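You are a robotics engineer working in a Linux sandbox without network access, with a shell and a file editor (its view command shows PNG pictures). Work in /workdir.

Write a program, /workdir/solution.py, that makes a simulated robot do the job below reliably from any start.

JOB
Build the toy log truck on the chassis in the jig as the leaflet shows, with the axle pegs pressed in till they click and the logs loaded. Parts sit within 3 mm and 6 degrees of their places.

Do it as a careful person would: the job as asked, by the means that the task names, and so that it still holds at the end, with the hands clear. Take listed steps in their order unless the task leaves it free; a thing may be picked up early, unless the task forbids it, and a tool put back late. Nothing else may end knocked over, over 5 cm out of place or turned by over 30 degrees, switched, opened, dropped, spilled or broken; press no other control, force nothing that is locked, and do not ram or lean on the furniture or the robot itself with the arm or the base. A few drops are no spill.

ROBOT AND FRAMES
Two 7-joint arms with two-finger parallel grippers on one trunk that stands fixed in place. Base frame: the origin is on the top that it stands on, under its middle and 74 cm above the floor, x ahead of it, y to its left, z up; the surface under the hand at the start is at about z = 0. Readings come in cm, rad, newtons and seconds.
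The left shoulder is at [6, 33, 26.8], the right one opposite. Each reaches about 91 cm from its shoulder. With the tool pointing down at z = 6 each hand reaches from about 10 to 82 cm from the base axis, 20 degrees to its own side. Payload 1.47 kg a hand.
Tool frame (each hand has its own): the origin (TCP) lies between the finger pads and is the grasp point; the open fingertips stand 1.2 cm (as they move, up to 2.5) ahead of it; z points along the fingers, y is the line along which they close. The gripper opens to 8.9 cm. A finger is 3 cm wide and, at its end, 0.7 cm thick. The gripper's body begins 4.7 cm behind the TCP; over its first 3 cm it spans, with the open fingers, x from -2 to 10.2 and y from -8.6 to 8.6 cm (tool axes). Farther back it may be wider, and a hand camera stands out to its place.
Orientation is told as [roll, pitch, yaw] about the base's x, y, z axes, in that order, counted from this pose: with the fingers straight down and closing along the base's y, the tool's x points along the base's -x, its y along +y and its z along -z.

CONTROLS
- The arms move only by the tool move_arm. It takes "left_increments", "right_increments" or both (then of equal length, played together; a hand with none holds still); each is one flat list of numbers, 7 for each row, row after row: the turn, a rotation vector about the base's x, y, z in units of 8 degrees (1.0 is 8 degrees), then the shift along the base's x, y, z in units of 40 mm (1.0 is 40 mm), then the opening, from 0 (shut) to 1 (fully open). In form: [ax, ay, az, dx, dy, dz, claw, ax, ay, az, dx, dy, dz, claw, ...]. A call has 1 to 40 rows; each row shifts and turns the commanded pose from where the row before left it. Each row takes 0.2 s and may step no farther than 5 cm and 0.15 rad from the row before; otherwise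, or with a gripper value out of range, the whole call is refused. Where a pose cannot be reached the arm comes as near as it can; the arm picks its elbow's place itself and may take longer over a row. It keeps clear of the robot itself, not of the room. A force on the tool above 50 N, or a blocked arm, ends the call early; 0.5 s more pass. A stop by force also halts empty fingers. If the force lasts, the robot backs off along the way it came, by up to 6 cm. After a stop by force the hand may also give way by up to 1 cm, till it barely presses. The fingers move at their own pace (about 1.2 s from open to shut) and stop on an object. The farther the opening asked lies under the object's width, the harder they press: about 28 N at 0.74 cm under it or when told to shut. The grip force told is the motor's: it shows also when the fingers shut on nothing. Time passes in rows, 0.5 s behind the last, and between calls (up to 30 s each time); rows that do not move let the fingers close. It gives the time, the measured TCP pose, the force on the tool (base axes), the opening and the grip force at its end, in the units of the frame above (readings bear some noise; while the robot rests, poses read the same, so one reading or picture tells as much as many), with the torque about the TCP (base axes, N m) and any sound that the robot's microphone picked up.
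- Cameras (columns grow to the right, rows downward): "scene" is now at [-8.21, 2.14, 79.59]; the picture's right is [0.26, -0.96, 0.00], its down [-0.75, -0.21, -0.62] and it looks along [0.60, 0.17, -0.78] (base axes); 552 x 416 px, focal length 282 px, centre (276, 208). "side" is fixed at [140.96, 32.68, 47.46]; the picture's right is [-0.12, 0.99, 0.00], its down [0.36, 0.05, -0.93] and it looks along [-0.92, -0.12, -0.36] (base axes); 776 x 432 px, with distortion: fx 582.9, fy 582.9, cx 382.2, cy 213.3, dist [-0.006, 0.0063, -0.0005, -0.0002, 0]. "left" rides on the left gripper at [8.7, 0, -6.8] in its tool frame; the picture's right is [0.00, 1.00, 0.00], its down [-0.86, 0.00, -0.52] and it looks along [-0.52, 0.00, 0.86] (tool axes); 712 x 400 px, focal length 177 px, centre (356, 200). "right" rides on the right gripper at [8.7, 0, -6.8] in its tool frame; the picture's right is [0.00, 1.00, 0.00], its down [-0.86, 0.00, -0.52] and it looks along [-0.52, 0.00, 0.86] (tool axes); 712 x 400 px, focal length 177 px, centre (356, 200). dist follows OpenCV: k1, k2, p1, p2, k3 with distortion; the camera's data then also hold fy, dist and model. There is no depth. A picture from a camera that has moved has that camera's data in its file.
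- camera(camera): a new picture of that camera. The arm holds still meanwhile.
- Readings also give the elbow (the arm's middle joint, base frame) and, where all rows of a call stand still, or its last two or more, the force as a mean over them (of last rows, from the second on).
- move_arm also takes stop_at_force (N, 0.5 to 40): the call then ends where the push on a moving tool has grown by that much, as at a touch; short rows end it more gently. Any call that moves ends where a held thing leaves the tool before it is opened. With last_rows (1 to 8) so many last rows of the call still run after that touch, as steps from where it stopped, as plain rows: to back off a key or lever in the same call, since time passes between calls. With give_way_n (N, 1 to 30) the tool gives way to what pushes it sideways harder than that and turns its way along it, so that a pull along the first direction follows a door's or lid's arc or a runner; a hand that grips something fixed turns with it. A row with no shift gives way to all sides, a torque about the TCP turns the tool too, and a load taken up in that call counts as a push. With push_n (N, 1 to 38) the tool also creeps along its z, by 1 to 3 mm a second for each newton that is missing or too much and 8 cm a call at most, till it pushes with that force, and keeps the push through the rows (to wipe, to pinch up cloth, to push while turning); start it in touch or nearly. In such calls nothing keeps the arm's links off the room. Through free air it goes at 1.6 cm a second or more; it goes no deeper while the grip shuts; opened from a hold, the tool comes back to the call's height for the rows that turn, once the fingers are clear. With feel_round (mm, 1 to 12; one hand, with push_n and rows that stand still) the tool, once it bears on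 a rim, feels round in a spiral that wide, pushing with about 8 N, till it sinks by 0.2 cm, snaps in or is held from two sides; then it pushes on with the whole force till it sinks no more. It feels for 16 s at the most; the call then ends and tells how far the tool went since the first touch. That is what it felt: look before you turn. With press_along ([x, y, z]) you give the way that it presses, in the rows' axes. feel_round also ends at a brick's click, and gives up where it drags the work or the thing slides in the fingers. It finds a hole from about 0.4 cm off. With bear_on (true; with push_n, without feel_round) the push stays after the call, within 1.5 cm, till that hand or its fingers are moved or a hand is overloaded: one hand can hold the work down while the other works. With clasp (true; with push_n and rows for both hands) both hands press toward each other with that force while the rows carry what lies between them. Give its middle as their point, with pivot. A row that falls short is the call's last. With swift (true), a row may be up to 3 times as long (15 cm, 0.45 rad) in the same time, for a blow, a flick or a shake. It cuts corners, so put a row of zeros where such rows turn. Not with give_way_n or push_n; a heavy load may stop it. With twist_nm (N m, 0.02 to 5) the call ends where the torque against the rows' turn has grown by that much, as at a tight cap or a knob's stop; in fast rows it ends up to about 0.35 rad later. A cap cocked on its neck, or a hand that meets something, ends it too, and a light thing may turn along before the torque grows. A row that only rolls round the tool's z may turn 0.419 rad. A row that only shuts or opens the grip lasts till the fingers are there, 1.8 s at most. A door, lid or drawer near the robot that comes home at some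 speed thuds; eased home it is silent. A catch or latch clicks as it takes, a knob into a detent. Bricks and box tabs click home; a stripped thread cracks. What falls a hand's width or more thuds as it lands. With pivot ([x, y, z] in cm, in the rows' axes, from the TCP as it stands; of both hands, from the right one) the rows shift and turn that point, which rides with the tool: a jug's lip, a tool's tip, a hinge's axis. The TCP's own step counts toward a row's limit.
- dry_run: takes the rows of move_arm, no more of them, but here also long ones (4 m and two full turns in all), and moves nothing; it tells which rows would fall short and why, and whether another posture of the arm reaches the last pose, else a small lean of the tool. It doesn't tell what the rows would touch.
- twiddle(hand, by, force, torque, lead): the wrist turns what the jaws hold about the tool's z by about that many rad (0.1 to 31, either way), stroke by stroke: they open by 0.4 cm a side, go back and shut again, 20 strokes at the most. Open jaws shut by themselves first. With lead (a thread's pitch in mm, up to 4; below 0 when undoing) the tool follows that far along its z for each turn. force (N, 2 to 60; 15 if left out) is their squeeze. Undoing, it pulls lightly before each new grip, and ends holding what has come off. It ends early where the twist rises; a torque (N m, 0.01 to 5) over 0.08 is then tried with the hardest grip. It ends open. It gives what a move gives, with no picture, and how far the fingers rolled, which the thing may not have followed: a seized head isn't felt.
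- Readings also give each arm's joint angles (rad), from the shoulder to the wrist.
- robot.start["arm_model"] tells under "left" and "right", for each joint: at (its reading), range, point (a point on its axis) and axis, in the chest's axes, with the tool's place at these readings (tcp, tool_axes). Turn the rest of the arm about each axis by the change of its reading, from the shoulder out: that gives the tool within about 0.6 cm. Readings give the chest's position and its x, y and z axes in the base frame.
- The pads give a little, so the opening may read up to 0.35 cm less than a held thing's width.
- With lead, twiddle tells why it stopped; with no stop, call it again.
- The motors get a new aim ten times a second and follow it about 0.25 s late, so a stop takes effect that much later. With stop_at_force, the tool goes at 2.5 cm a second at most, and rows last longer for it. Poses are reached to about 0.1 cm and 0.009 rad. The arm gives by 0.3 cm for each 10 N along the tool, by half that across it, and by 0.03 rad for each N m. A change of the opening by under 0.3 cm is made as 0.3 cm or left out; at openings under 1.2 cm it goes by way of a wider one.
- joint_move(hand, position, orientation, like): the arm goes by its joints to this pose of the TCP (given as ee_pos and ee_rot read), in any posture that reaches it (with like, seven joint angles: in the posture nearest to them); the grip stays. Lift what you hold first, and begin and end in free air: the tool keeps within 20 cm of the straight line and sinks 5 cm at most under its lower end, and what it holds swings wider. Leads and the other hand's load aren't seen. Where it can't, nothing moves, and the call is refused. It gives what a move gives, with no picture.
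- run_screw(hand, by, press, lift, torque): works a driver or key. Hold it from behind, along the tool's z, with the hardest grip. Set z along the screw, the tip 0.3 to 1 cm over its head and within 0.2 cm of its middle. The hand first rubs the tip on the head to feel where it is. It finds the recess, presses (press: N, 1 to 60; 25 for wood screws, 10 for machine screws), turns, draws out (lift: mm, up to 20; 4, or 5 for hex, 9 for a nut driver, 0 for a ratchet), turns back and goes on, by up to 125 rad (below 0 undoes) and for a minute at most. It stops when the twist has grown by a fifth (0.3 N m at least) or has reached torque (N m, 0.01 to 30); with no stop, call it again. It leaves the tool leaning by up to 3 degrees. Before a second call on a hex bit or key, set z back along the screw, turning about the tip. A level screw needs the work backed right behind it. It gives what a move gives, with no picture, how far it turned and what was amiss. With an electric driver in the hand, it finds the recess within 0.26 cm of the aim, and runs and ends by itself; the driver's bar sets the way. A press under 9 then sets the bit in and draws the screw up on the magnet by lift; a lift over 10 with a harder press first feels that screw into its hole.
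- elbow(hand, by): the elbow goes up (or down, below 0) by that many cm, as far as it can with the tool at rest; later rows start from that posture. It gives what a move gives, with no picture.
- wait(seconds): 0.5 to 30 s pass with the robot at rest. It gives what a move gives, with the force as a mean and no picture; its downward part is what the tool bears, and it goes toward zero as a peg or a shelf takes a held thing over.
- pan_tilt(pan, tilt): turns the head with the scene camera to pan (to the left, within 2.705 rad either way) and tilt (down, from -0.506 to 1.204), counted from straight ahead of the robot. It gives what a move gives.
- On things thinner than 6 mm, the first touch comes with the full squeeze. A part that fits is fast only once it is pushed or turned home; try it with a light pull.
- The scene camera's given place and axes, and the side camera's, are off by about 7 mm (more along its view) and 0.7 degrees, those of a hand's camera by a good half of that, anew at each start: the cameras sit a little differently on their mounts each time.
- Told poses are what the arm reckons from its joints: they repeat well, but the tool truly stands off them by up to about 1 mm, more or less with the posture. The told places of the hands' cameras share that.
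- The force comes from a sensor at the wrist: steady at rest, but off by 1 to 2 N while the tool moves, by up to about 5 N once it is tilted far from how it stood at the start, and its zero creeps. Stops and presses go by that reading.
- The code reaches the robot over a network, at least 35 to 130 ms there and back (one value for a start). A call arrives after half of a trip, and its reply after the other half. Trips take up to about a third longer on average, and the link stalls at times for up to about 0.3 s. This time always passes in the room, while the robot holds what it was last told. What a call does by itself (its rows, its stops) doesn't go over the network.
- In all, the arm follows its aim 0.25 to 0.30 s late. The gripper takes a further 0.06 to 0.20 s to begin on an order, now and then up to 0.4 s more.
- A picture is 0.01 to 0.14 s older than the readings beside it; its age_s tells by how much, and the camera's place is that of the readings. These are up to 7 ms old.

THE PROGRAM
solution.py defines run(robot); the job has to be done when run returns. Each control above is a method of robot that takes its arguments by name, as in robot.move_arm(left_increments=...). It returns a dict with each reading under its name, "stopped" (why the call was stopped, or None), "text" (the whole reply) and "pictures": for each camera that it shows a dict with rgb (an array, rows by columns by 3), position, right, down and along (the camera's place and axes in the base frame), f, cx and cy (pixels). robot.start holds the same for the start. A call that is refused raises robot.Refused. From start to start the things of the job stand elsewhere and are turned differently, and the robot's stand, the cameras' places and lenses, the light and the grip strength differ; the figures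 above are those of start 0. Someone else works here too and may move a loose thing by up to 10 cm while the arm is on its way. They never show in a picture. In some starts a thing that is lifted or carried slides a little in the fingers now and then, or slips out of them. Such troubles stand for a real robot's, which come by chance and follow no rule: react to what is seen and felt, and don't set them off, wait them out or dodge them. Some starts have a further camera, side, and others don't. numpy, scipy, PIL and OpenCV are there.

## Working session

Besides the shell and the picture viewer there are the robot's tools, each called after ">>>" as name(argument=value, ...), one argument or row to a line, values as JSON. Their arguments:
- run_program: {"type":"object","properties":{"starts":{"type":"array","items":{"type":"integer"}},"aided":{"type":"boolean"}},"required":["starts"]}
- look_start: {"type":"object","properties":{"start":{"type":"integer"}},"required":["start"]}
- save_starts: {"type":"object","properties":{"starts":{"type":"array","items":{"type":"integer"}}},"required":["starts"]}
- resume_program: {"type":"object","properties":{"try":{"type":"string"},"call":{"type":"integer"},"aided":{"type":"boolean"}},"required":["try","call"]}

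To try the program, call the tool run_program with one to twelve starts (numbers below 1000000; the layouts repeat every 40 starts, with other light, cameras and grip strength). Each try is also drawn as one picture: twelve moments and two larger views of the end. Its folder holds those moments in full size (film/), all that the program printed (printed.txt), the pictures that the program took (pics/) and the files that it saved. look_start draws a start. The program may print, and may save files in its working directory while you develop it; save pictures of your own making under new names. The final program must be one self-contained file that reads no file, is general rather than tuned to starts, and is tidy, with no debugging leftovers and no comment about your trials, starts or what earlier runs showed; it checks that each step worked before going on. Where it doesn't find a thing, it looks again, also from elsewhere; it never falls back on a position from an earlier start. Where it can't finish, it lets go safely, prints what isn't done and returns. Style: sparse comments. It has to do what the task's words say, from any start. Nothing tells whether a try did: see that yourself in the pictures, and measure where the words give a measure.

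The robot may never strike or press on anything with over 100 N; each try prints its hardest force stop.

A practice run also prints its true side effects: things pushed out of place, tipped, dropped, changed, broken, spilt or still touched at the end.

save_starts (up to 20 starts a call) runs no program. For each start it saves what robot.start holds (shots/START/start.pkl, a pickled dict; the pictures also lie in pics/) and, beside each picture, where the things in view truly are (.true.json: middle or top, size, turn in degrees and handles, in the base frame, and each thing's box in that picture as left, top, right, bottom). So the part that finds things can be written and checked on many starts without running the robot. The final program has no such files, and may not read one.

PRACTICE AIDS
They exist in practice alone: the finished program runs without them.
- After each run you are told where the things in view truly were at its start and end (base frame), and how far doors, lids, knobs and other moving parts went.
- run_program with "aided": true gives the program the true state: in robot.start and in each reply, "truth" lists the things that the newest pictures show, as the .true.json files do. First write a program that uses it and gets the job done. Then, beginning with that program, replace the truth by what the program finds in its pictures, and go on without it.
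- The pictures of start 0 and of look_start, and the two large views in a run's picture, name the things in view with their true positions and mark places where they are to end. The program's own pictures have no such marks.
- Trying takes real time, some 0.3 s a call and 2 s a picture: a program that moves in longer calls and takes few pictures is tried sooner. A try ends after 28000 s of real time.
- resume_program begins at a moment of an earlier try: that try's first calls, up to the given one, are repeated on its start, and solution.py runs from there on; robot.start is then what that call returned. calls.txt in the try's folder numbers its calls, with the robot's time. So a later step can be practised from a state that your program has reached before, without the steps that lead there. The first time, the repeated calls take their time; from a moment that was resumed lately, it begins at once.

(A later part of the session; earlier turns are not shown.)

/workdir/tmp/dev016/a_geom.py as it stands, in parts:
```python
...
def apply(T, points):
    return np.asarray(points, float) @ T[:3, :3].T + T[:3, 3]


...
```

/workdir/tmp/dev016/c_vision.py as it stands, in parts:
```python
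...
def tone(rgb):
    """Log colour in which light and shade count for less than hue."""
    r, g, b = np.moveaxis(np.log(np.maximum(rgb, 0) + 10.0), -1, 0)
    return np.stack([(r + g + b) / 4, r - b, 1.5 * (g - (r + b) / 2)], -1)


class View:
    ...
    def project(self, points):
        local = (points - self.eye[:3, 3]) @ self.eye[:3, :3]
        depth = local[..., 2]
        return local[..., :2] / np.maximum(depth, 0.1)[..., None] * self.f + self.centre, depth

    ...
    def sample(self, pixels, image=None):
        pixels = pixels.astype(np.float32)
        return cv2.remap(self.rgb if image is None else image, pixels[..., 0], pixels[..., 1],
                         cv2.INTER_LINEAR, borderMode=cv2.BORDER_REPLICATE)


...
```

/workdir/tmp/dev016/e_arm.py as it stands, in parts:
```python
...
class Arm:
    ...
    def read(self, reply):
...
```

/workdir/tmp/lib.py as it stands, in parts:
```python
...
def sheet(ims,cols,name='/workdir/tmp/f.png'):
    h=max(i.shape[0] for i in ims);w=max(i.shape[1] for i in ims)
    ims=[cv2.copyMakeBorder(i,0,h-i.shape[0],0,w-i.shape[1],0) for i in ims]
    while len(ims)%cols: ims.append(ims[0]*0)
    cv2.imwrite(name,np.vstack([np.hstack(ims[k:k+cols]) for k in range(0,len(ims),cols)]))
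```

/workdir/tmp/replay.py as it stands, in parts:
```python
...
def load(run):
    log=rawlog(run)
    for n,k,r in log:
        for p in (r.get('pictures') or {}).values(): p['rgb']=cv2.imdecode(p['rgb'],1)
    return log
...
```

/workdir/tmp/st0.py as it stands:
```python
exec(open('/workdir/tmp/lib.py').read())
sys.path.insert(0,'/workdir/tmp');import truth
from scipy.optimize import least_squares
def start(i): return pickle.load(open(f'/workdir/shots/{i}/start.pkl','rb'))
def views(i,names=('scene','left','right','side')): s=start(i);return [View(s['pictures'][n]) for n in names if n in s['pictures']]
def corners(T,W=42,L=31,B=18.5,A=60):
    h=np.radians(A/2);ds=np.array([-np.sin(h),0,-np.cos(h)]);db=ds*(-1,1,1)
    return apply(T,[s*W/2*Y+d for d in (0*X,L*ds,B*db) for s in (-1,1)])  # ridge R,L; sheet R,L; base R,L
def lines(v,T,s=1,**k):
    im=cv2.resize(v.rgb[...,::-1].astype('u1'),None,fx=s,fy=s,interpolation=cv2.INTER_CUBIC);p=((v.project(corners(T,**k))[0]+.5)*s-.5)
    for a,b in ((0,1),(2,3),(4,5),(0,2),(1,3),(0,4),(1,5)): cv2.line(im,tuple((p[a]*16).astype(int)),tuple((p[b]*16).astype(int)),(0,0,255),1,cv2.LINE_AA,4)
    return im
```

>>> run_program(
  starts=[10,24],
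  aided=true,
)

```text
start 10: the program ran to its end; ended at 94 s after 39 calls; force stops 0; side effects: none; picture: runs/018_start10/film.png
truly, at the start (base frame, cm): log truck cab middle [76.2, -7.1, 4.3], turned -156.0 degrees; walnut truck wheel middle [63.4, -8.8, 3.9], turned -135.0 degrees; walnut truck wheel middle [37.9, 16.7, 3.9], turned -135.0 degrees; walnut truck wheel middle [57.7, -14.4, 3.9], turned -135.0 degrees; walnut truck wheel middle [32.2, 11.0, 3.9], turned -135.0 degrees; red stake middle [68.6, -14.1, 4.3], turned 135.0 degrees; red stake middle [64.7, -18.0, 4.3], turned 135.0 degrees; red stake middle [72.5, -18.0, 4.3], turned 135.0 degrees; red stake middle [68.6, -21.9, 4.3], turned 135.0 degrees; oak toy log middle [27.6, 16.9, 2.5], turned 135.0 degrees; oak toy log middle [23.8, 20.8, 2.5], turned 135.0 degrees; oak toy log middle [35.8, 29.3, 2.5], turned 135.0 degrees; headed axle peg middle [71.3, -0.6, 3.2], turned -135.0 degrees; headed axle peg middle [46.1, 24.6, 3.2], turned 45.0 degrees; headed axle peg middle [67.8, -4.2, 3.2], turned -135.0 degrees; headed axle peg middle [42.5, 21.1, 3.2], turned 45.0 degrees
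truly, at the end (base frame, cm): log truck cab middle [76.2, -7.1, 4.3], turned -156.0 degrees; walnut truck wheel middle [63.4, -8.8, 3.9], turned -135.0 degrees; walnut truck wheel middle [37.9, 16.7, 3.9], turned -135.0 degrees; walnut truck wheel middle [57.7, -14.4, 3.9], turned -135.0 degrees; walnut truck wheel middle [32.2, 11.0, 3.9], turned -135.0 degrees; red stake middle [68.6, -14.1, 4.3], turned 135.0 degrees; red stake middle [64.7, -18.0, 4.3], turned 135.0 degrees; red stake middle [72.5, -18.0, 4.3], turned 135.0 degrees; red stake middle [68.6, -21.9, 4.3], turned 135.0 degrees; oak toy log middle [27.6, 16.9, 2.5], turned 135.0 degrees; oak toy log middle [23.8, 20.8, 2.5], turned 135.0 degrees; oak toy log middle [35.8, 29.3, 2.5], turned 135.0 degrees; headed axle peg middle [71.3, -0.6, 3.2], turned -135.0 degrees; headed axle peg middle [46.1, 24.6, 3.2], turned 45.0 degrees; headed axle peg middle [67.8, -4.2, 3.2], turned -135.0 degrees; headed axle peg middle [42.5, 21.1, 3.2], turned 45.0 degrees
park [ 36.4 -45.5  40. ] [ 1.  -0.9 -0.8  1.9 -0.6  1.9 -2.9] [0.  0.  0.3] 8.88 0.1 False
high [ 36.4 -45.6  30.7] [-0.7  0.4 -0.2  1.9  0.8  2.3 -0.7] [ 0.1 -0.1 -0.2] 8.88 0.0 False
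pre [ 36.4 -45.5  18.7] [-0.7  0.6 -0.2  1.9  0.8  2.1 -0.9] [ 0.1  0.1 -0.1] 8.88 0.0 False
in [ 36.1 -37.5  18.8] [-0.7  0.4 -0.2  2.2  0.8  2.  -0.9] [ 0.2  0.4 -0.1] 8.88 0.1 False
grip [ 36.1 -37.5  18.8] [-0.7  0.4 -0.2  2.2  0.8  2.  -0.9] [ 0.4 -0.2  0.3] 2.74 27.9 False
lift [ 36.1 -37.5  22.7] [-0.7  0.3 -0.2  2.2  0.8  2.1 -0.8] [ 1.1  0.1 -5.5] 2.66 27.8 False
up [ 42.2 -37.5  38.8] [-0.6  0.2 -0.1  2.   1.1  2.2 -0.4] [ 0.2  0.3 -2.7] 2.66 27.8 False
aside [ -4.6 -67.6  38.7] [-1.6  0.3 -1.   2.   1.2  2.4 -0.5] [-0.4 -0.8 -2.6] 2.66 27.9 False
back [ 42.1 -37.5  38.7] [-0.6  0.2 -0.1  2.   1.1  2.2 -0.4] [ 0.4 -0.2 -3. ] 2.66 28.3 False
down [ 36.  -37.5  18.8] [-0.6  0.4 -0.2  2.2  0.8  2.  -0.9] [0.4 0.1 0. ] 2.66 28.3 stopped in row 1 (right hand): the force on the tool changed by as much as was asked; the commanded pose now lies on the row's line, as far along as the tool got
off [ 36.4 -45.4  30.9] [-0.7  0.3 -0.2  1.9  0.8  2.3 -0.7] [0.  0.1 0.2] 8.88 0.0 False

start 24: the program ran to its end; ended at 94 s after 39 calls; force stops 0; side effects: none; picture: runs/018_start24/film.png
truly, at the start (base frame, cm): log truck cab middle [78.5, -1.8, 4.3], turned -10.0 degrees; walnut truck wheel middle [59.7, 1.7, 3.9], turned 45.0 degrees; walnut truck wheel middle [34.4, 27.3, 3.9], turned -135.0 degrees; walnut truck wheel middle [54.1, -3.9, 3.9], turned 45.0 degrees; walnut truck wheel middle [28.6, 21.5, 3.9], turned 45.0 degrees; red stake middle [65.1, -3.5, 4.3], turned 135.0 degrees; red stake middle [61.2, -7.4, 4.3], turned 135.0 degrees; red stake middle [69.0, -7.4, 4.3], turned 135.0 degrees; red stake middle [65.1, -11.3, 4.3], turned 135.0 degrees; oak toy log middle [24.1, 27.5, 2.5], turned 135.0 degrees; oak toy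 log middle [20.2, 31.4, 2.5], turned 135.0 degrees; oak toy log middle [32.2, 39.9, 2.5], turned 135.0 degrees; headed axle peg middle [67.8, 10.0, 3.2], turned -135.0 degrees; headed axle peg middle [42.5, 35.3, 3.2], turned -138.0 degrees; headed axle peg middle [64.3, 6.4, 3.2], turned -135.0 degrees; headed axle peg middle [39.0, 31.7, 3.2], turned 47.0 degrees
truly, at the end (base frame, cm): log truck cab middle [78.5, -1.8, 4.3], turned -10.0 degrees; walnut truck wheel middle [59.7, 1.7, 3.9], turned 45.0 degrees; walnut truck wheel middle [34.4, 27.3, 3.9], turned -135.0 degrees; walnut truck wheel middle [54.1, -3.9, 3.9], turned 45.0 degrees; walnut truck wheel middle [28.6, 21.5, 3.9], turned 45.0 degrees; red stake middle [65.1, -3.5, 4.3], turned 135.0 degrees; red stake middle [61.2, -7.4, 4.3], turned 135.0 degrees; red stake middle [69.0, -7.4, 4.3], turned 135.0 degrees; red stake middle [65.1, -11.3, 4.3], turned 135.0 degrees; oak toy log middle [24.1, 27.5, 2.5], turned 135.0 degrees; oak toy log middle [20.2, 31.4, 2.5], turned 135.0 degrees; oak toy log middle [32.2, 39.9, 2.5], turned 135.0 degrees; headed axle peg middle [67.8, 10.0, 3.2], turned -135.0 degrees; headed axle peg middle [42.5, 35.3, 3.2], turned -135.0 degrees; headed axle peg middle [64.3, 6.4, 3.2], turned -135.0 degrees; headed axle peg middle [39.0, 31.7, 3.2], turned 45.0 degrees
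park [ 34.1 -23.5  40. ] [ 0.7 -0.6 -0.2  2.1 -0.1  1.7 -2.6] [-0.1 -0.2 -0.3] 8.88 0.0 False
high [ 34.2 -23.5  33. ] [-0.5 -0.3 -0.1  2.7  1.2  2.  -0.6] [0.1 0.3 1.4] 8.88 0.1 False
pre [ 34.1 -23.4  21. ] [-0.5  0.1 -0.1  2.7  1.1  1.8 -1. ] [0.1 0.5 1.4] 8.88 0.0 False
in [ 34.9 -15.5  21.4] [-0.4  0.   0.1  2.8  1.4  1.7 -1. ] [0.2 0.4 1.5] 8.88 0.0 False
grip [ 34.8 -15.5  21.5] [-0.4 -0.   0.1  2.8  1.4  1.7 -1. ] [-0.6 -0.3  4.1] 2.69 27.8 False
lift [ 34.9 -15.5  25.4] [-0.4 -0.2  0.1  2.8  1.4  1.7 -0.9] [ 0.   0.1 -1.6] 2.69 28.2 False
up [ 40.8 -15.5  41.3] [-0.4 -0.4  0.1  2.5  1.5  1.8 -0.4] [ 0.   0.4 -1.4] 2.69 28.0 False
aside [ 17.3 -70.4  41.3] [-1.2 -0.5 -0.7  2.5  1.4  1.4 -0.3] [-0.7  1.  -2.5] 2.69 27.7 False
back [ 40.8 -15.4  41.3] [-0.3 -0.4  0.1  2.5  1.5  1.8 -0.4] [ 0.2  0.  -1.2] 2.69 27.6 False
down [ 34.8 -15.5  21.6] [-0.3 -0.   0.1  2.8  1.4  1.7 -1. ] [ 0.   0.1 -0.7] 2.69 27.7 stopped in row 1 (right hand): the force on the tool changed by as much as was asked; the commanded pose now lies on the row's line, as far along as the tool got
off [ 34.2 -23.5  33.1] [-0.5 -0.3 -0.1  2.7  1.2  1.9 -0.6] [0.  0.2 1.3] 8.88 0.0 False
```

```bash
cd /workdir; python3 - <<'E'
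import cv2,numpy as np,glob
rows=[]
for i in (10,24):
    s=sorted(glob.glob(f'/workdir/runs/018_start{i}/pics/*side.png'));r=sorted(glob.glob(f'/workdir/runs/018_start{i}/pics/*right.png'));c=sorted(glob.glob(f'/workdir/runs/018_start{i}/pics/*scene.png'))
    R=lambda f:cv2.resize(cv2.imread(f),(400,225),interpolation=cv2.INTER_AREA)
    rows.append(np.hstack([R(s[k]) for k in (3,4,5,6,8)]));rows.append(np.hstack([R(f) for f in (r[1],r[2],r[4],r[7],c[2])]))
cv2.imwrite('/workdir/tmp/f.png',np.vstack(rows))
E
```

```text
(no output)
```

View /workdir/tmp/f.png

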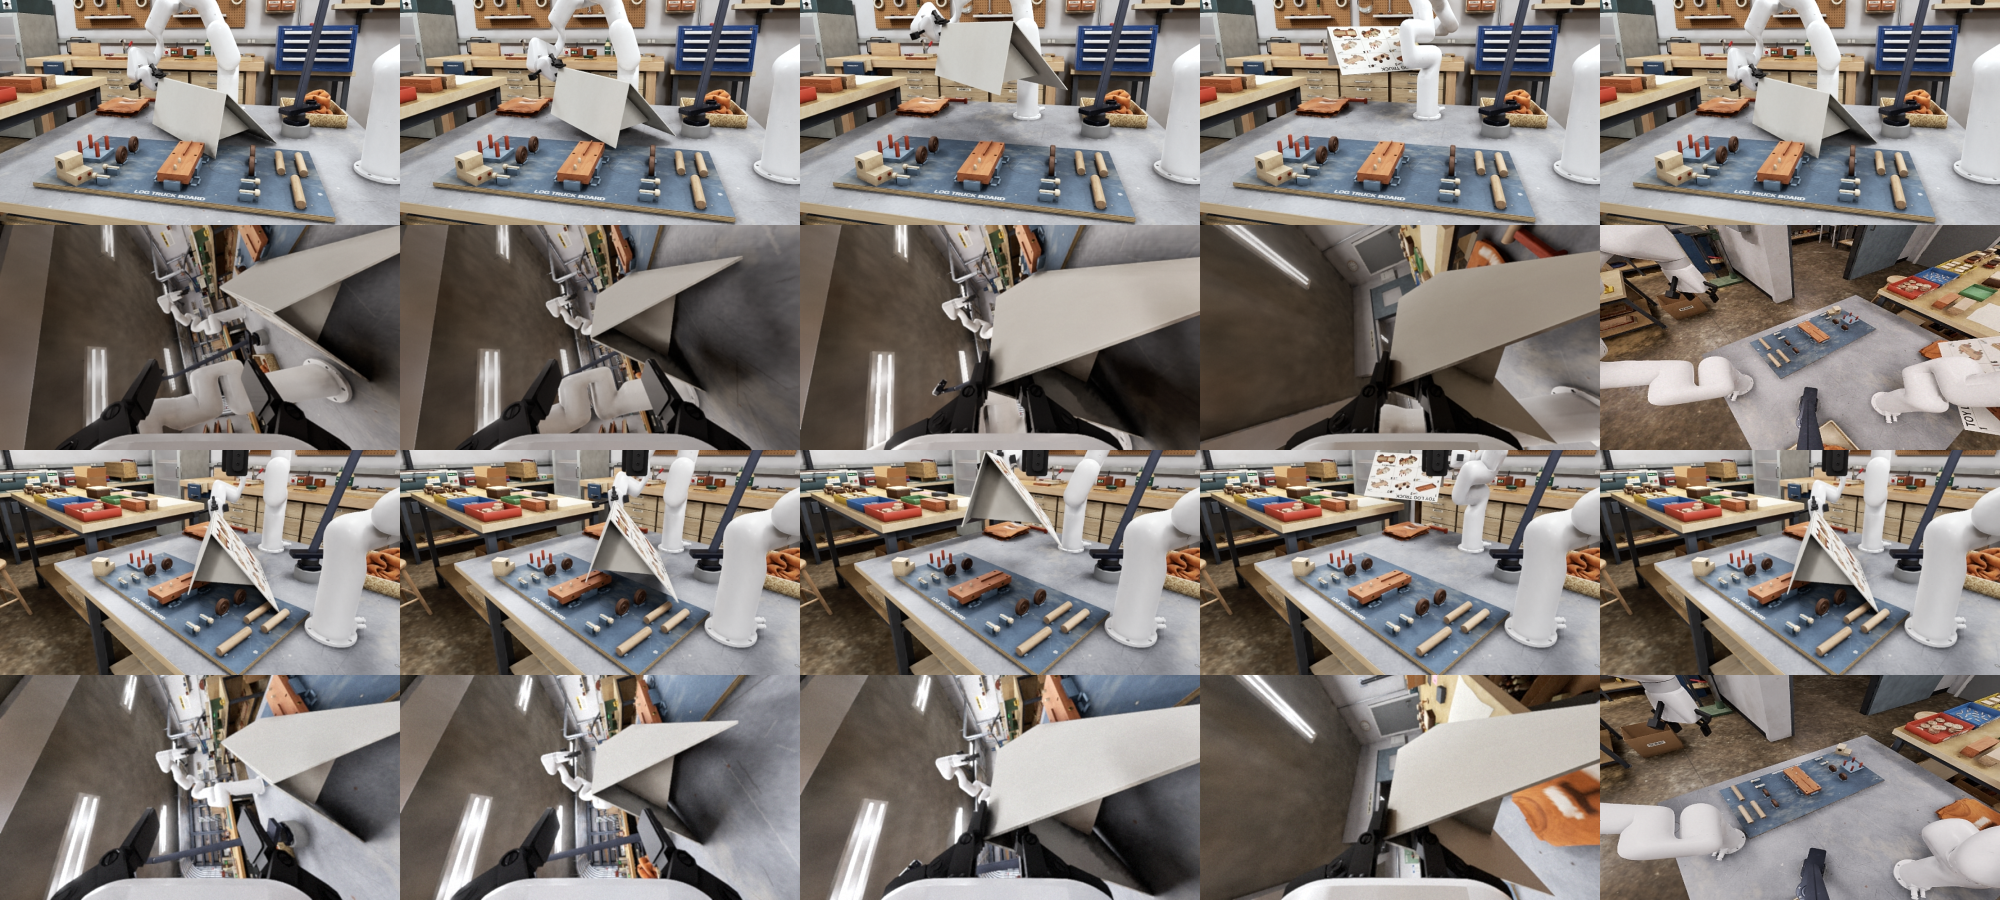

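```bash
cd /workdir && export OMP_NUM_THREADS=1 OPENBLAS_NUM_THREADS=1; cat > tmp/st3.py <<'E'
exec(open('/workdir/tmp/st0.py').read())
S=pickle.load(open('/workdir/tmp/stand.pkl','rb'))
u,s=np.meshgrid(np.arange(-27,27,.2),np.arange(36,-6,-.2));ds=np.array([-.5,0,-.866])
rows=[[],[],[]]
for i in (10,90,130,24,144):
    v=views(i,('scene',))[0];p=apply(S[i%40],u[...,None]*Y+s[...,None]*ds);c=v.sample(v.project(p)[0]);t=tone(c)
    inside=(abs(u)<20)&(s>1)&(s<29);print(i,np.percentile(t[inside],(10,50,90),axis=0).T.ravel().round(2),'out',np.median(t[(abs(u)>23)&(s>15)&(u<0)],0).round(2))
    rows[0].append(c[...,::-1].astype('u1'))
    for k in (0,1): m=t[...,k]-np.median(t[inside][:,k]);rows[k+1].append(np.dstack([np.clip(128+250*m,0,255)]*3).astype('u1'))
sheet(sum(rows,[]),5)
E
python3 tmp/st3.py
```

```text
10 [ 3.47  3.99  4.03  0.08  0.09  0.46 -0.05 -0.01  0.  ] out [ 3.73  0.08 -0.03]
90 [ 3.6   4.04  4.07  0.03  0.04  0.37 -0.01  0.02  0.03] out [4. 0. 0.]
130 [ 3.56  4.01  4.05  0.01  0.01  0.3  -0.05 -0.02 -0.01] out [ 3.92 -0.02 -0.03]
24 [ 3.46  3.98  4.01  0.04  0.05  0.39 -0.05 -0.01 -0.  ] out [ 3.8  -0.02 -0.03]
144 [ 3.63  4.14  4.18 -0.03 -0.01  0.3  -0.02  0.01  0.02] out [ 3.97 -0.1  -0.01]
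```

View /workdir/tmp/f.png

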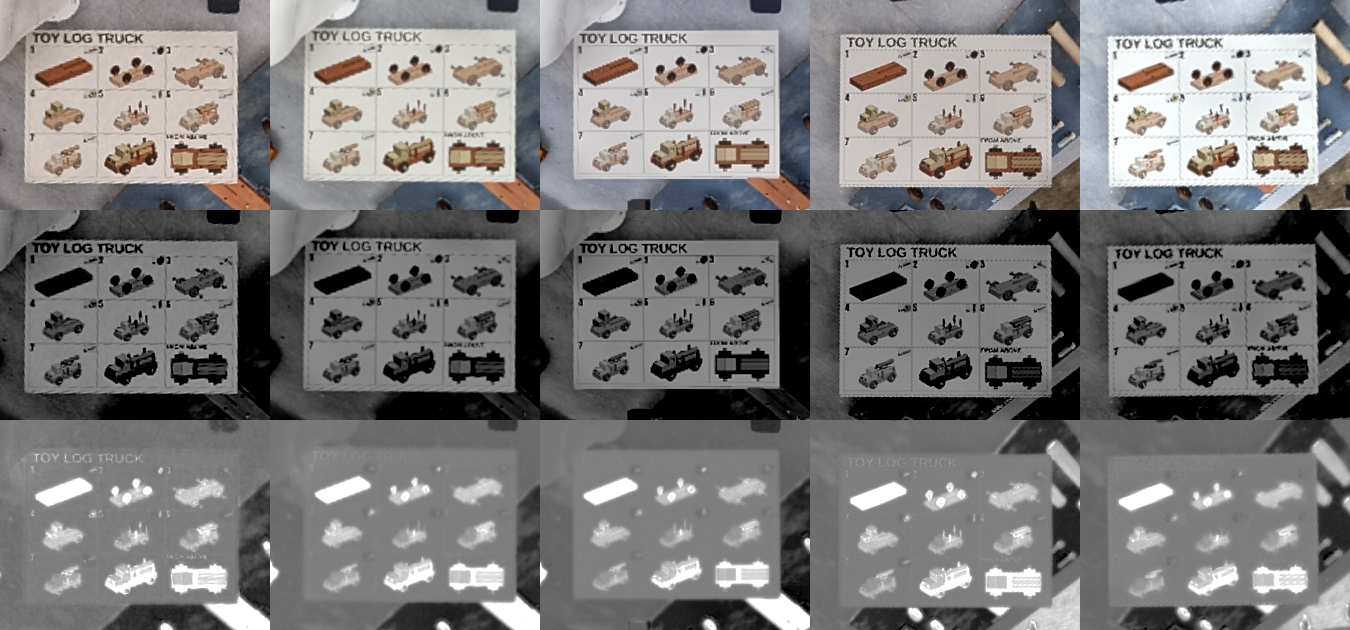

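```bash
cd /workdir && export OMP_NUM_THREADS=1 OPENBLAS_NUM_THREADS=1; cat > tmp/st4.py <<'E'
exec(open('/workdir/tmp/st0.py').read())
S=pickle.load(open('/workdir/tmp/stand.pkl','rb'))
u,s=np.meshgrid(np.arange(-20,20,.25),np.arange(1,29.5,.25));ds=np.array([-.5,0,-.866])
M=[]
for i,n in ((10,'scene'),(10,'right'),(24,'scene'),(24,'left'),(24,'right'),(50,'scene'),(90,'scene'),(130,'scene'),(170,'scene'),(64,'scene'),(104,'scene'),(184,'scene'),(144,'scene')):
    v=views(i,(n,))[0];t=tone(v.rgb);ink=t[...,1]-t[...,0];p=apply(S[i%40],u[...,None]*Y+s[...,None]*ds);m=v.sample(v.project(p)[0],ink.astype('f4'));m=gaussian_filter(m-np.percentile(m,25),3)
    def model(x): return x[15]+sum(x[6+3*r+c]*np.exp(-.5*((u-x[0]-(c-1)*x[1])/x[4])**2-.5*((s-x[2]-(r-1)*x[3])/x[5])**2) for r in range(3) for c in range(3))
    r=least_squares(lambda x:(model(x)-m)[::2,::2].ravel(),np.r_[0,13.5,13.5,8.7,3,1.8,np.ones(9)*.6,0]);print(i,n,r.x.round(2),np.corrcoef(model(r.x).ravel(),m.ravel())[0,1].round(2));M.append(r.x)
print(np.median(M,0).round(2))
E
python3 tmp/st4.py
```

```text
10 scene [-0.6  14.08 12.95  8.65  3.33  1.74  0.34  1.35  1.32  0.56  0.31  0.42  1.53  0.81  0.56  0.06] 0.8
10 right [ 0.76 14.02 12.7   8.51  3.36  1.72  0.33  1.11  1.12  0.48  0.26  0.35  1.33  0.6   0.46  0.03] 0.83
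24 scene [ 0.42 14.03 12.13  8.67  3.45  1.87  0.24  1.22  1.5   0.48  0.3   0.43  1.32  0.76  0.51  0.04] 0.82
24 left [ 0.63 14.22 13.73  8.66  3.55  1.85  0.26  1.12  1.37  0.48  0.33  0.42  1.3   0.7   0.5   0.01] 0.84
24 right [ 0.8  14.63 14.97  9.06  3.72  1.93  0.3   1.07  1.31  0.5   0.33  0.45  1.25  0.65  0.52 -0.02] 0.85
50 scene [-0.41 14.1  12.74  8.66  3.36  1.74  0.26  1.16  1.2   0.47  0.25  0.38  1.37  0.68  0.49  0.04] 0.82
90 scene [ 1.2  14.02 13.34  8.63  3.34  1.71  0.36  1.25  1.27  0.59  0.32  0.48  1.45  0.73  0.62  0.03] 0.84
130 scene [ 0.47 13.56 13.47  8.34  3.19  1.68  0.3   1.18  1.17  0.5   0.28  0.38  1.39  0.71  0.53  0.04] 0.83
170 scene [ 1.39 14.08 13.75  8.55  3.35  1.74  0.33  1.21  1.25  0.55  0.31  0.43  1.44  0.73  0.56  0.03] 0.84
64 scene [ 0.22 14.01 13.63  8.77  3.52  1.86  0.28  1.41  1.51  0.55  0.4   0.52  1.45  0.89  0.7   0.03] 0.83
104 scene [ 0.26 14.04 13.57  8.59  3.39  1.81  0.23  1.42  1.5   0.5   0.4   0.47  1.47  0.91  0.55  0.07] 0.79
184 scene [ 1.45 13.93 13.53  8.56  3.44  1.83  0.29  1.23  1.49  0.54  0.33  0.48  1.39  0.81  0.57  0.02] 0.83
144 scene [-0.13 13.77 12.32  8.41  3.3   1.8   0.25  1.29  1.41  0.48  0.33  0.46  1.3   0.79  0.55  0.05] 0.82
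[ 0.47 14.03 13.47  8.63  3.36  1.8   0.29  1.22  1.32  0.5   0.32  0.43  1.39  0.73  0.55  0.03]
```

```bash
cd /workdir; ls; ls dev tmp; wc -l dev/*.py; cat mk.sh
```

```text
dev
mk.sh
pics
runs
shots
solution.py
start0
tmp
dev:
a_geom.py
b_model.py
c_vision.py
d_find.py
e_arm.py
exp0.py
f_plan.py
g_cell.py
h_job.py
kin0.py
z_cab.py
z_debug.py
z_drop.py
z_exp.py

tmp:
a.py
a1.py
a2.py
a3.py
a4.py
a5.py
a6.py
a7.py
a8.py
a9.py
absent.py
absent2.py
b.py
b1.py
b2a.out
b2b.out
b3.py
b4.py
b_1.txt
b_2.txt
b_cab.txt
b_log.txt
b_peg.txt
b_stake.txt
b_wheel.txt
ba.py
bl_a.txt
bl_b.txt
blind.py
blind2.py
blind3.py
board.png
c.py
c1.py
c2.py
c3.py
c4.py
c5.py
c6.py
c7.py
c8.py
c9.py
cabs.py
cal3.pkl
calls.py
case.py
cases.py
d.py
dev008
dev009
dev010
dev015
dev016
e.py
e1.py
ed.py
ev.sh
ev1.py
f.png
f.py
fake.py
final.py
find2.out
g.png
g.py
held.py
joints.py
leaf.png
leaf.py
lib.py
lk.py
looks.py
m1.py
m2.pkl
m2.py
m3.py
n.sh
o.png
o1
o2
ortho.py
pfit.py
q.py
q1.py
q2.py
replay.py
s1.png
s2.png
show.py
st0.py
st1.py
st2.py
st3.py
st4.py
stand.pkl
sv.py
swivel.py
t_find.py
t_find2.py
t_plan.py
t_rough.py
truth.py
    79 dev/a_geom.py
   136 dev/b_model.py
   204 dev/c_vision.py
   143 dev/d_find.py
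   149 dev/e_arm.py
    34 dev/exp0.py
   170 dev/f_plan.py
   283 dev/g_cell.py
   502 dev/h_job.py
    45 dev/kin0.py
    59 dev/z_cab.py
    57 dev/z_debug.py
    74 dev/z_drop.py
    72 dev/z_exp.py
  2007 total
#!/bin/sh
cd /workdir; cat dev/[a-h]_*.py dev/${1:-z_debug}.py > solution.py; python3 -c "import ast;ast.parse(open('/workdir/solution.py').read())"
```

```bash
cd /workdir; cat dev/a_geom.py dev/b_model.py
```

```text
import collections
import contextlib
import functools
import itertools

import cv2
import numpy as np
from scipy.ndimage import gaussian_filter
from scipy.optimize import least_squares
from scipy.spatial.transform import Rotation

X, Y, Z = np.eye(3)
inv = np.linalg.inv
norm = np.linalg.norm


# ---------------------------------------------------------------- poses (4 x 4, cm)

def unit(v):
    v = np.asarray(v, float)
    return v / np.maximum(norm(v, axis=-1, keepdims=True), 1e-12)


def dot(a, b):
    return (a * b).sum(-1)


def square_to(axis, v):
    """The direction of what is left of v across an axis."""
    return unit(v - axis * dot(axis, v)[..., None])


def rot(vector):
    return Rotation.from_rotvec(vector).as_matrix()


def rotvec(matrix):
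    return Rotation.from_matrix(matrix[:3, :3]).as_rotvec()


def pose(place=(0, 0, 0), turn=np.eye(3)):
    T = np.eye(4)
    T[:3, :3], T[:3, 3] = turn, place
    return T


def about(axis, degrees):
    return rot(np.radians(degrees) * np.asarray(axis, float))


def apply(T, points):
    return np.asarray(points, float) @ T[:3, :3].T + T[:3, 3]


def shifted(T, by):
    return pose(T[:3, 3] + by, T[:3, :3])


def nudged(T, step):
    return pose(T[:3, 3] + step[:3], rot(step[3:6]) @ T[:3, :3])


def offset(T, origin):
    return np.r_[T[:3, 3] - origin[:3, 3], rotvec(T[:3, :3] @ origin[:3, :3].T)]


def turn_onto(a, b):
    axis = np.cross(a, b)
    return rot(unit(axis) * np.arctan2(norm(axis), np.dot(a, b)))


def angle(a, b):
    return np.degrees(np.arccos(np.clip(dot(unit(a), unit(b)), -1, 1)))


def hand_axes(heading, lean=0.0):
    """Tool axes with the camera toward `heading` and the fingers leaning that way by `lean`."""
    return about(Z, heading) @ about(Y, -lean) @ np.diag([1.0, -1.0, -1.0])


# ---------------------------------------------------------------- shapes of the kit

PAINT = {'table': (165, 168, 178), 'floor': (118, 102, 78), 'board': (78, 102, 130), 'jig': (112, 140, 168),
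         'chassis': (205, 138, 100), 'hole': (28, 18, 14), 'wheel': (92, 66, 54),
         'peg': (222, 210, 188), 'stake': (182, 76, 56), 'log': (186, 160, 128),
         'cab': (208, 190, 160), 'finger': (30, 30, 32), 'hand': (190, 190, 195)}
PAINTS = list(PAINT)


def box(paint, xs, ys, zs):
    low, high = np.sort([xs, ys, zs], axis=1).T
    return [(False, pose((low + high) / 2), (high - low) / 2, PAINTS.index(paint))]


def turned(paint, outline, at=np.eye(4)):
    """A turned part along z; the outline is a list of (height, radius)."""
    return [(True, at @ pose(Z * (z0 + z1) / 2), np.array([r0, r1, (z1 - z0) / 2]), PAINTS.index(paint))
            for (z0, r0), (z1, r1) in zip(outline, outline[1:]) if z1 > z0]


def spot(paint, radius, place, facing):
    return turned(paint, [(-0.01, radius), (0.01, radius)], along(place, facing))


def along(place, axis):
    axis = unit(axis)
    return pose(place, turn_onto(Z, axis) if axis[2] > -0.999 else about(X, 180))


def placed(shape, T):
    return [(round_, T @ own, size, paint) for round_, own, size, paint in shape]


def cradle(x, y):
    shape = []
    for s in SIDES:
        shape += box('jig', (x + s * 1.4, x + s * 2.15), (y - 0.7, y + 0.7), (BOARD, 1.82))
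        shape += box('jig', (x - 1.2, x + 1.2), (y + s * 0.75, y + s * 1.2), (BOARD, 1.87))
    return shape


def chassis():
    shape = box('chassis', (-10.5, 10.5), (-3.8, 3.8), (3.0, DECK))
    shape += box('chassis', (-10.0, 0.0), (-0.14, 0.14), (DECK, DECK + 0.68))
    for x in (4.2, 8.2):
        shape += turned('peg', [(DECK, 0.33), (6.38, 0.33), (6.55, 0.18)], pose((x, 0, 0)))
    for x, s in itertools.product((-9, -1), SIDES):
        shape += spot('hole', 0.395, (x, 3 * s, DECK), Z)
    return shape


def landmarks():
    shape = chassis() + box('board', (-19.5, 14.47), (-34.97, 34.97), (0, BOARD))
    return shape + box('jig', (-7.0, 1.5), (-32.48, -23.98), (BOARD, 2.7))


def fittings():
    shape = []
    for s in SIDES:
        shape += box('jig', (-3.2, 3.2), (3.82 * s, 4.36 * s), (BOARD, 3.55))
        shape += box('jig', (10.52 * s, 11.4 * s), (-2.0, 2.0), (BOARD, 3.55))
        for x in (6.5, 11.5):
            shape += box('jig', (x - 0.85, x + 0.85), (15.8 * s, 18.6 * s), (BOARD, 3.18))
        for x, y in ((AXLES[0], 4.6), (AXLES[1], 4.6), (-8, 18), (0, 18)):
            shape += cradle(x, y * s)
    return shape


def cab_shape():
    shape = box('cab', (-3.9, 3.9), (-2.5, 2.5), (0, 2.6)) + box('cab', (-3.9, 0.3), (-2.5, 2.5), (2.6, 5.8))
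    for s in SIDES:
        shape += spot('hole', 1.09, (-1.8, 2.5 * s, 4.0), Y) + spot('stake', 0.52, (3.9, 1.4 * s, 1.5), X)
    return shape


# The jig's frame: origin on the bench under the chassis's middle, x toward the cab's end.
BOARD, DECK, AXLE, BENCH_EDGE = 1.4, 5.2, 3.9, 21.4
SIDES, AXLES = (-1, 1), (-6.2, 6.6)
LANDMARKS, FITTINGS = landmarks(), fittings()
JIG = LANDMARKS + FITTINGS

# Round parts have their axis along z; a peg's and a stake's origin is at its shoulder.
SHAPES = {
    'wheel': turned('wheel', [(-0.7, 2.29), (-0.5, 2.49), (0.5, 2.49), (0.7, 2.29)])
    + spot('hole', 0.37, 0.7 * Z, Z) + spot('hole', 0.37, -0.7 * Z, Z),
    'peg': turned('peg', [(-3.4, 0.18), (-3.23, 0.335), (0, 0.335), (0, 0.73), (0.87, 0.73), (1.1, 0.5)]),
    'stake': turned('stake', [(-1.1, 0.18), (-0.93, 0.335), (0, 0.335), (0, 0.59), (4.03, 0.59), (4.3, 0.4)]),
    'log': turned('log', [(-5.7, 0.97), (-5.57, 1.09), (5.57, 1.09), (5.7, 0.97)]),
    'cab': cab_shape()}
BULK = {'wheel': 0.8, 'peg': 0.4, 'stake': 0.45, 'log': 0.8, 'cab': 1.5}
PLAY = {'wheel': 0.3, 'peg': 0.3, 'stake': 0.3, 'log': 0.5, 'cab': 0.3}
HOLDERS = {
    'wheel': [along((x, 18 * s, AXLE), s * Y) for s in SIDES for x in (-8, 0)],
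    'peg': [along((x, 19 * s, 3.21), s * Y) for s in SIDES for x in (6.5, 11.5)],
    'stake': [pose((x, y, 2.7)) for y in (-25.5, -31) for x in (0, -5.5)],
    'log': [along((x, y, 2.5), X) for x, y in ((-6.95, 25.4), (-6.95, 30.9), (7.52, 28.4))]}
STEPS = ([('wheel', along((AXLES[axle], 4.6 * s, AXLE), s * Y)) for axle, s in ((1, -1), (1, 1), (0, 1), (0, -1))]
         + [('peg', along((x, 5.35 * s, AXLE), s * Y)) for s in SIDES for x in AXLES]
         + [('cab', pose((6.2, 0, DECK)))]
         + [('stake', pose((x, 3 * s, DECK))) for s in SIDES[::-1] for x in (-1, -9)]
         + [('log', along((-5, y, z), X)) for y, z in ((-1.27, 6.3), (1.27, 6.3), (0, 8.1))])


def near(kind, a, b, distance, degrees):
    """Whether two poses of a part agree so closely, apart from turns that don't show."""
    tilt = np.degrees(norm(offset(a, b)[3:])) if kind == 'cab' else angle(a[:3, 2], b[:3, 2])
    if kind in ('wheel', 'log'):
        tilt = min(tilt, 180 - tilt)
    return norm((a - b)[:3, 3]) < distance and tilt < degrees


def in_holder(kind, T):
    return any(near(kind, T, holder, 0.4, 5) for holder in HOLDERS.get(kind, []))


def finger_reach(width):
    """How far the fingertips stand ahead of the TCP at this opening."""
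    return np.sqrt(5.5 ** 2 - (width / 2 - 0.9) ** 2) - 3.0


def gripper(width):
    tip = finger_reach(width)
    shape = box('hand', (-2.0, 2.0), (-4.5, 4.5), (-7.7, -4.7))
    for s in SIDES:
        for wide, inner, outer, back, front in ((1.5, 0, 0.7, 4.2, 0), (1.5, 0.7, 1.3, 4.2, 2.0),
                                                (1.7, 0.3, 2.0, 5.5, 3.7), (1.7, 1.0, 3.4, 7.0, 5.2),
                                                (1.7, 2.0, 4.2, 10.5, 6.6)):
            shape += box('finger', (-wide, wide), s * (width / 2 + np.array([inner, outer])),
                         (tip - back, tip - front))
    return shape


WRIST = (box('hand', (-3.8, 3.8), (-5.2, 5.2), (-15, -7.7)) + box('hand', (-4.5, 4.5), (-4.5, 4.5), (-29, -15))
         + box('hand', (6.0, 10.2), (-2.3, 2.3), (-10, -5.2)))
```

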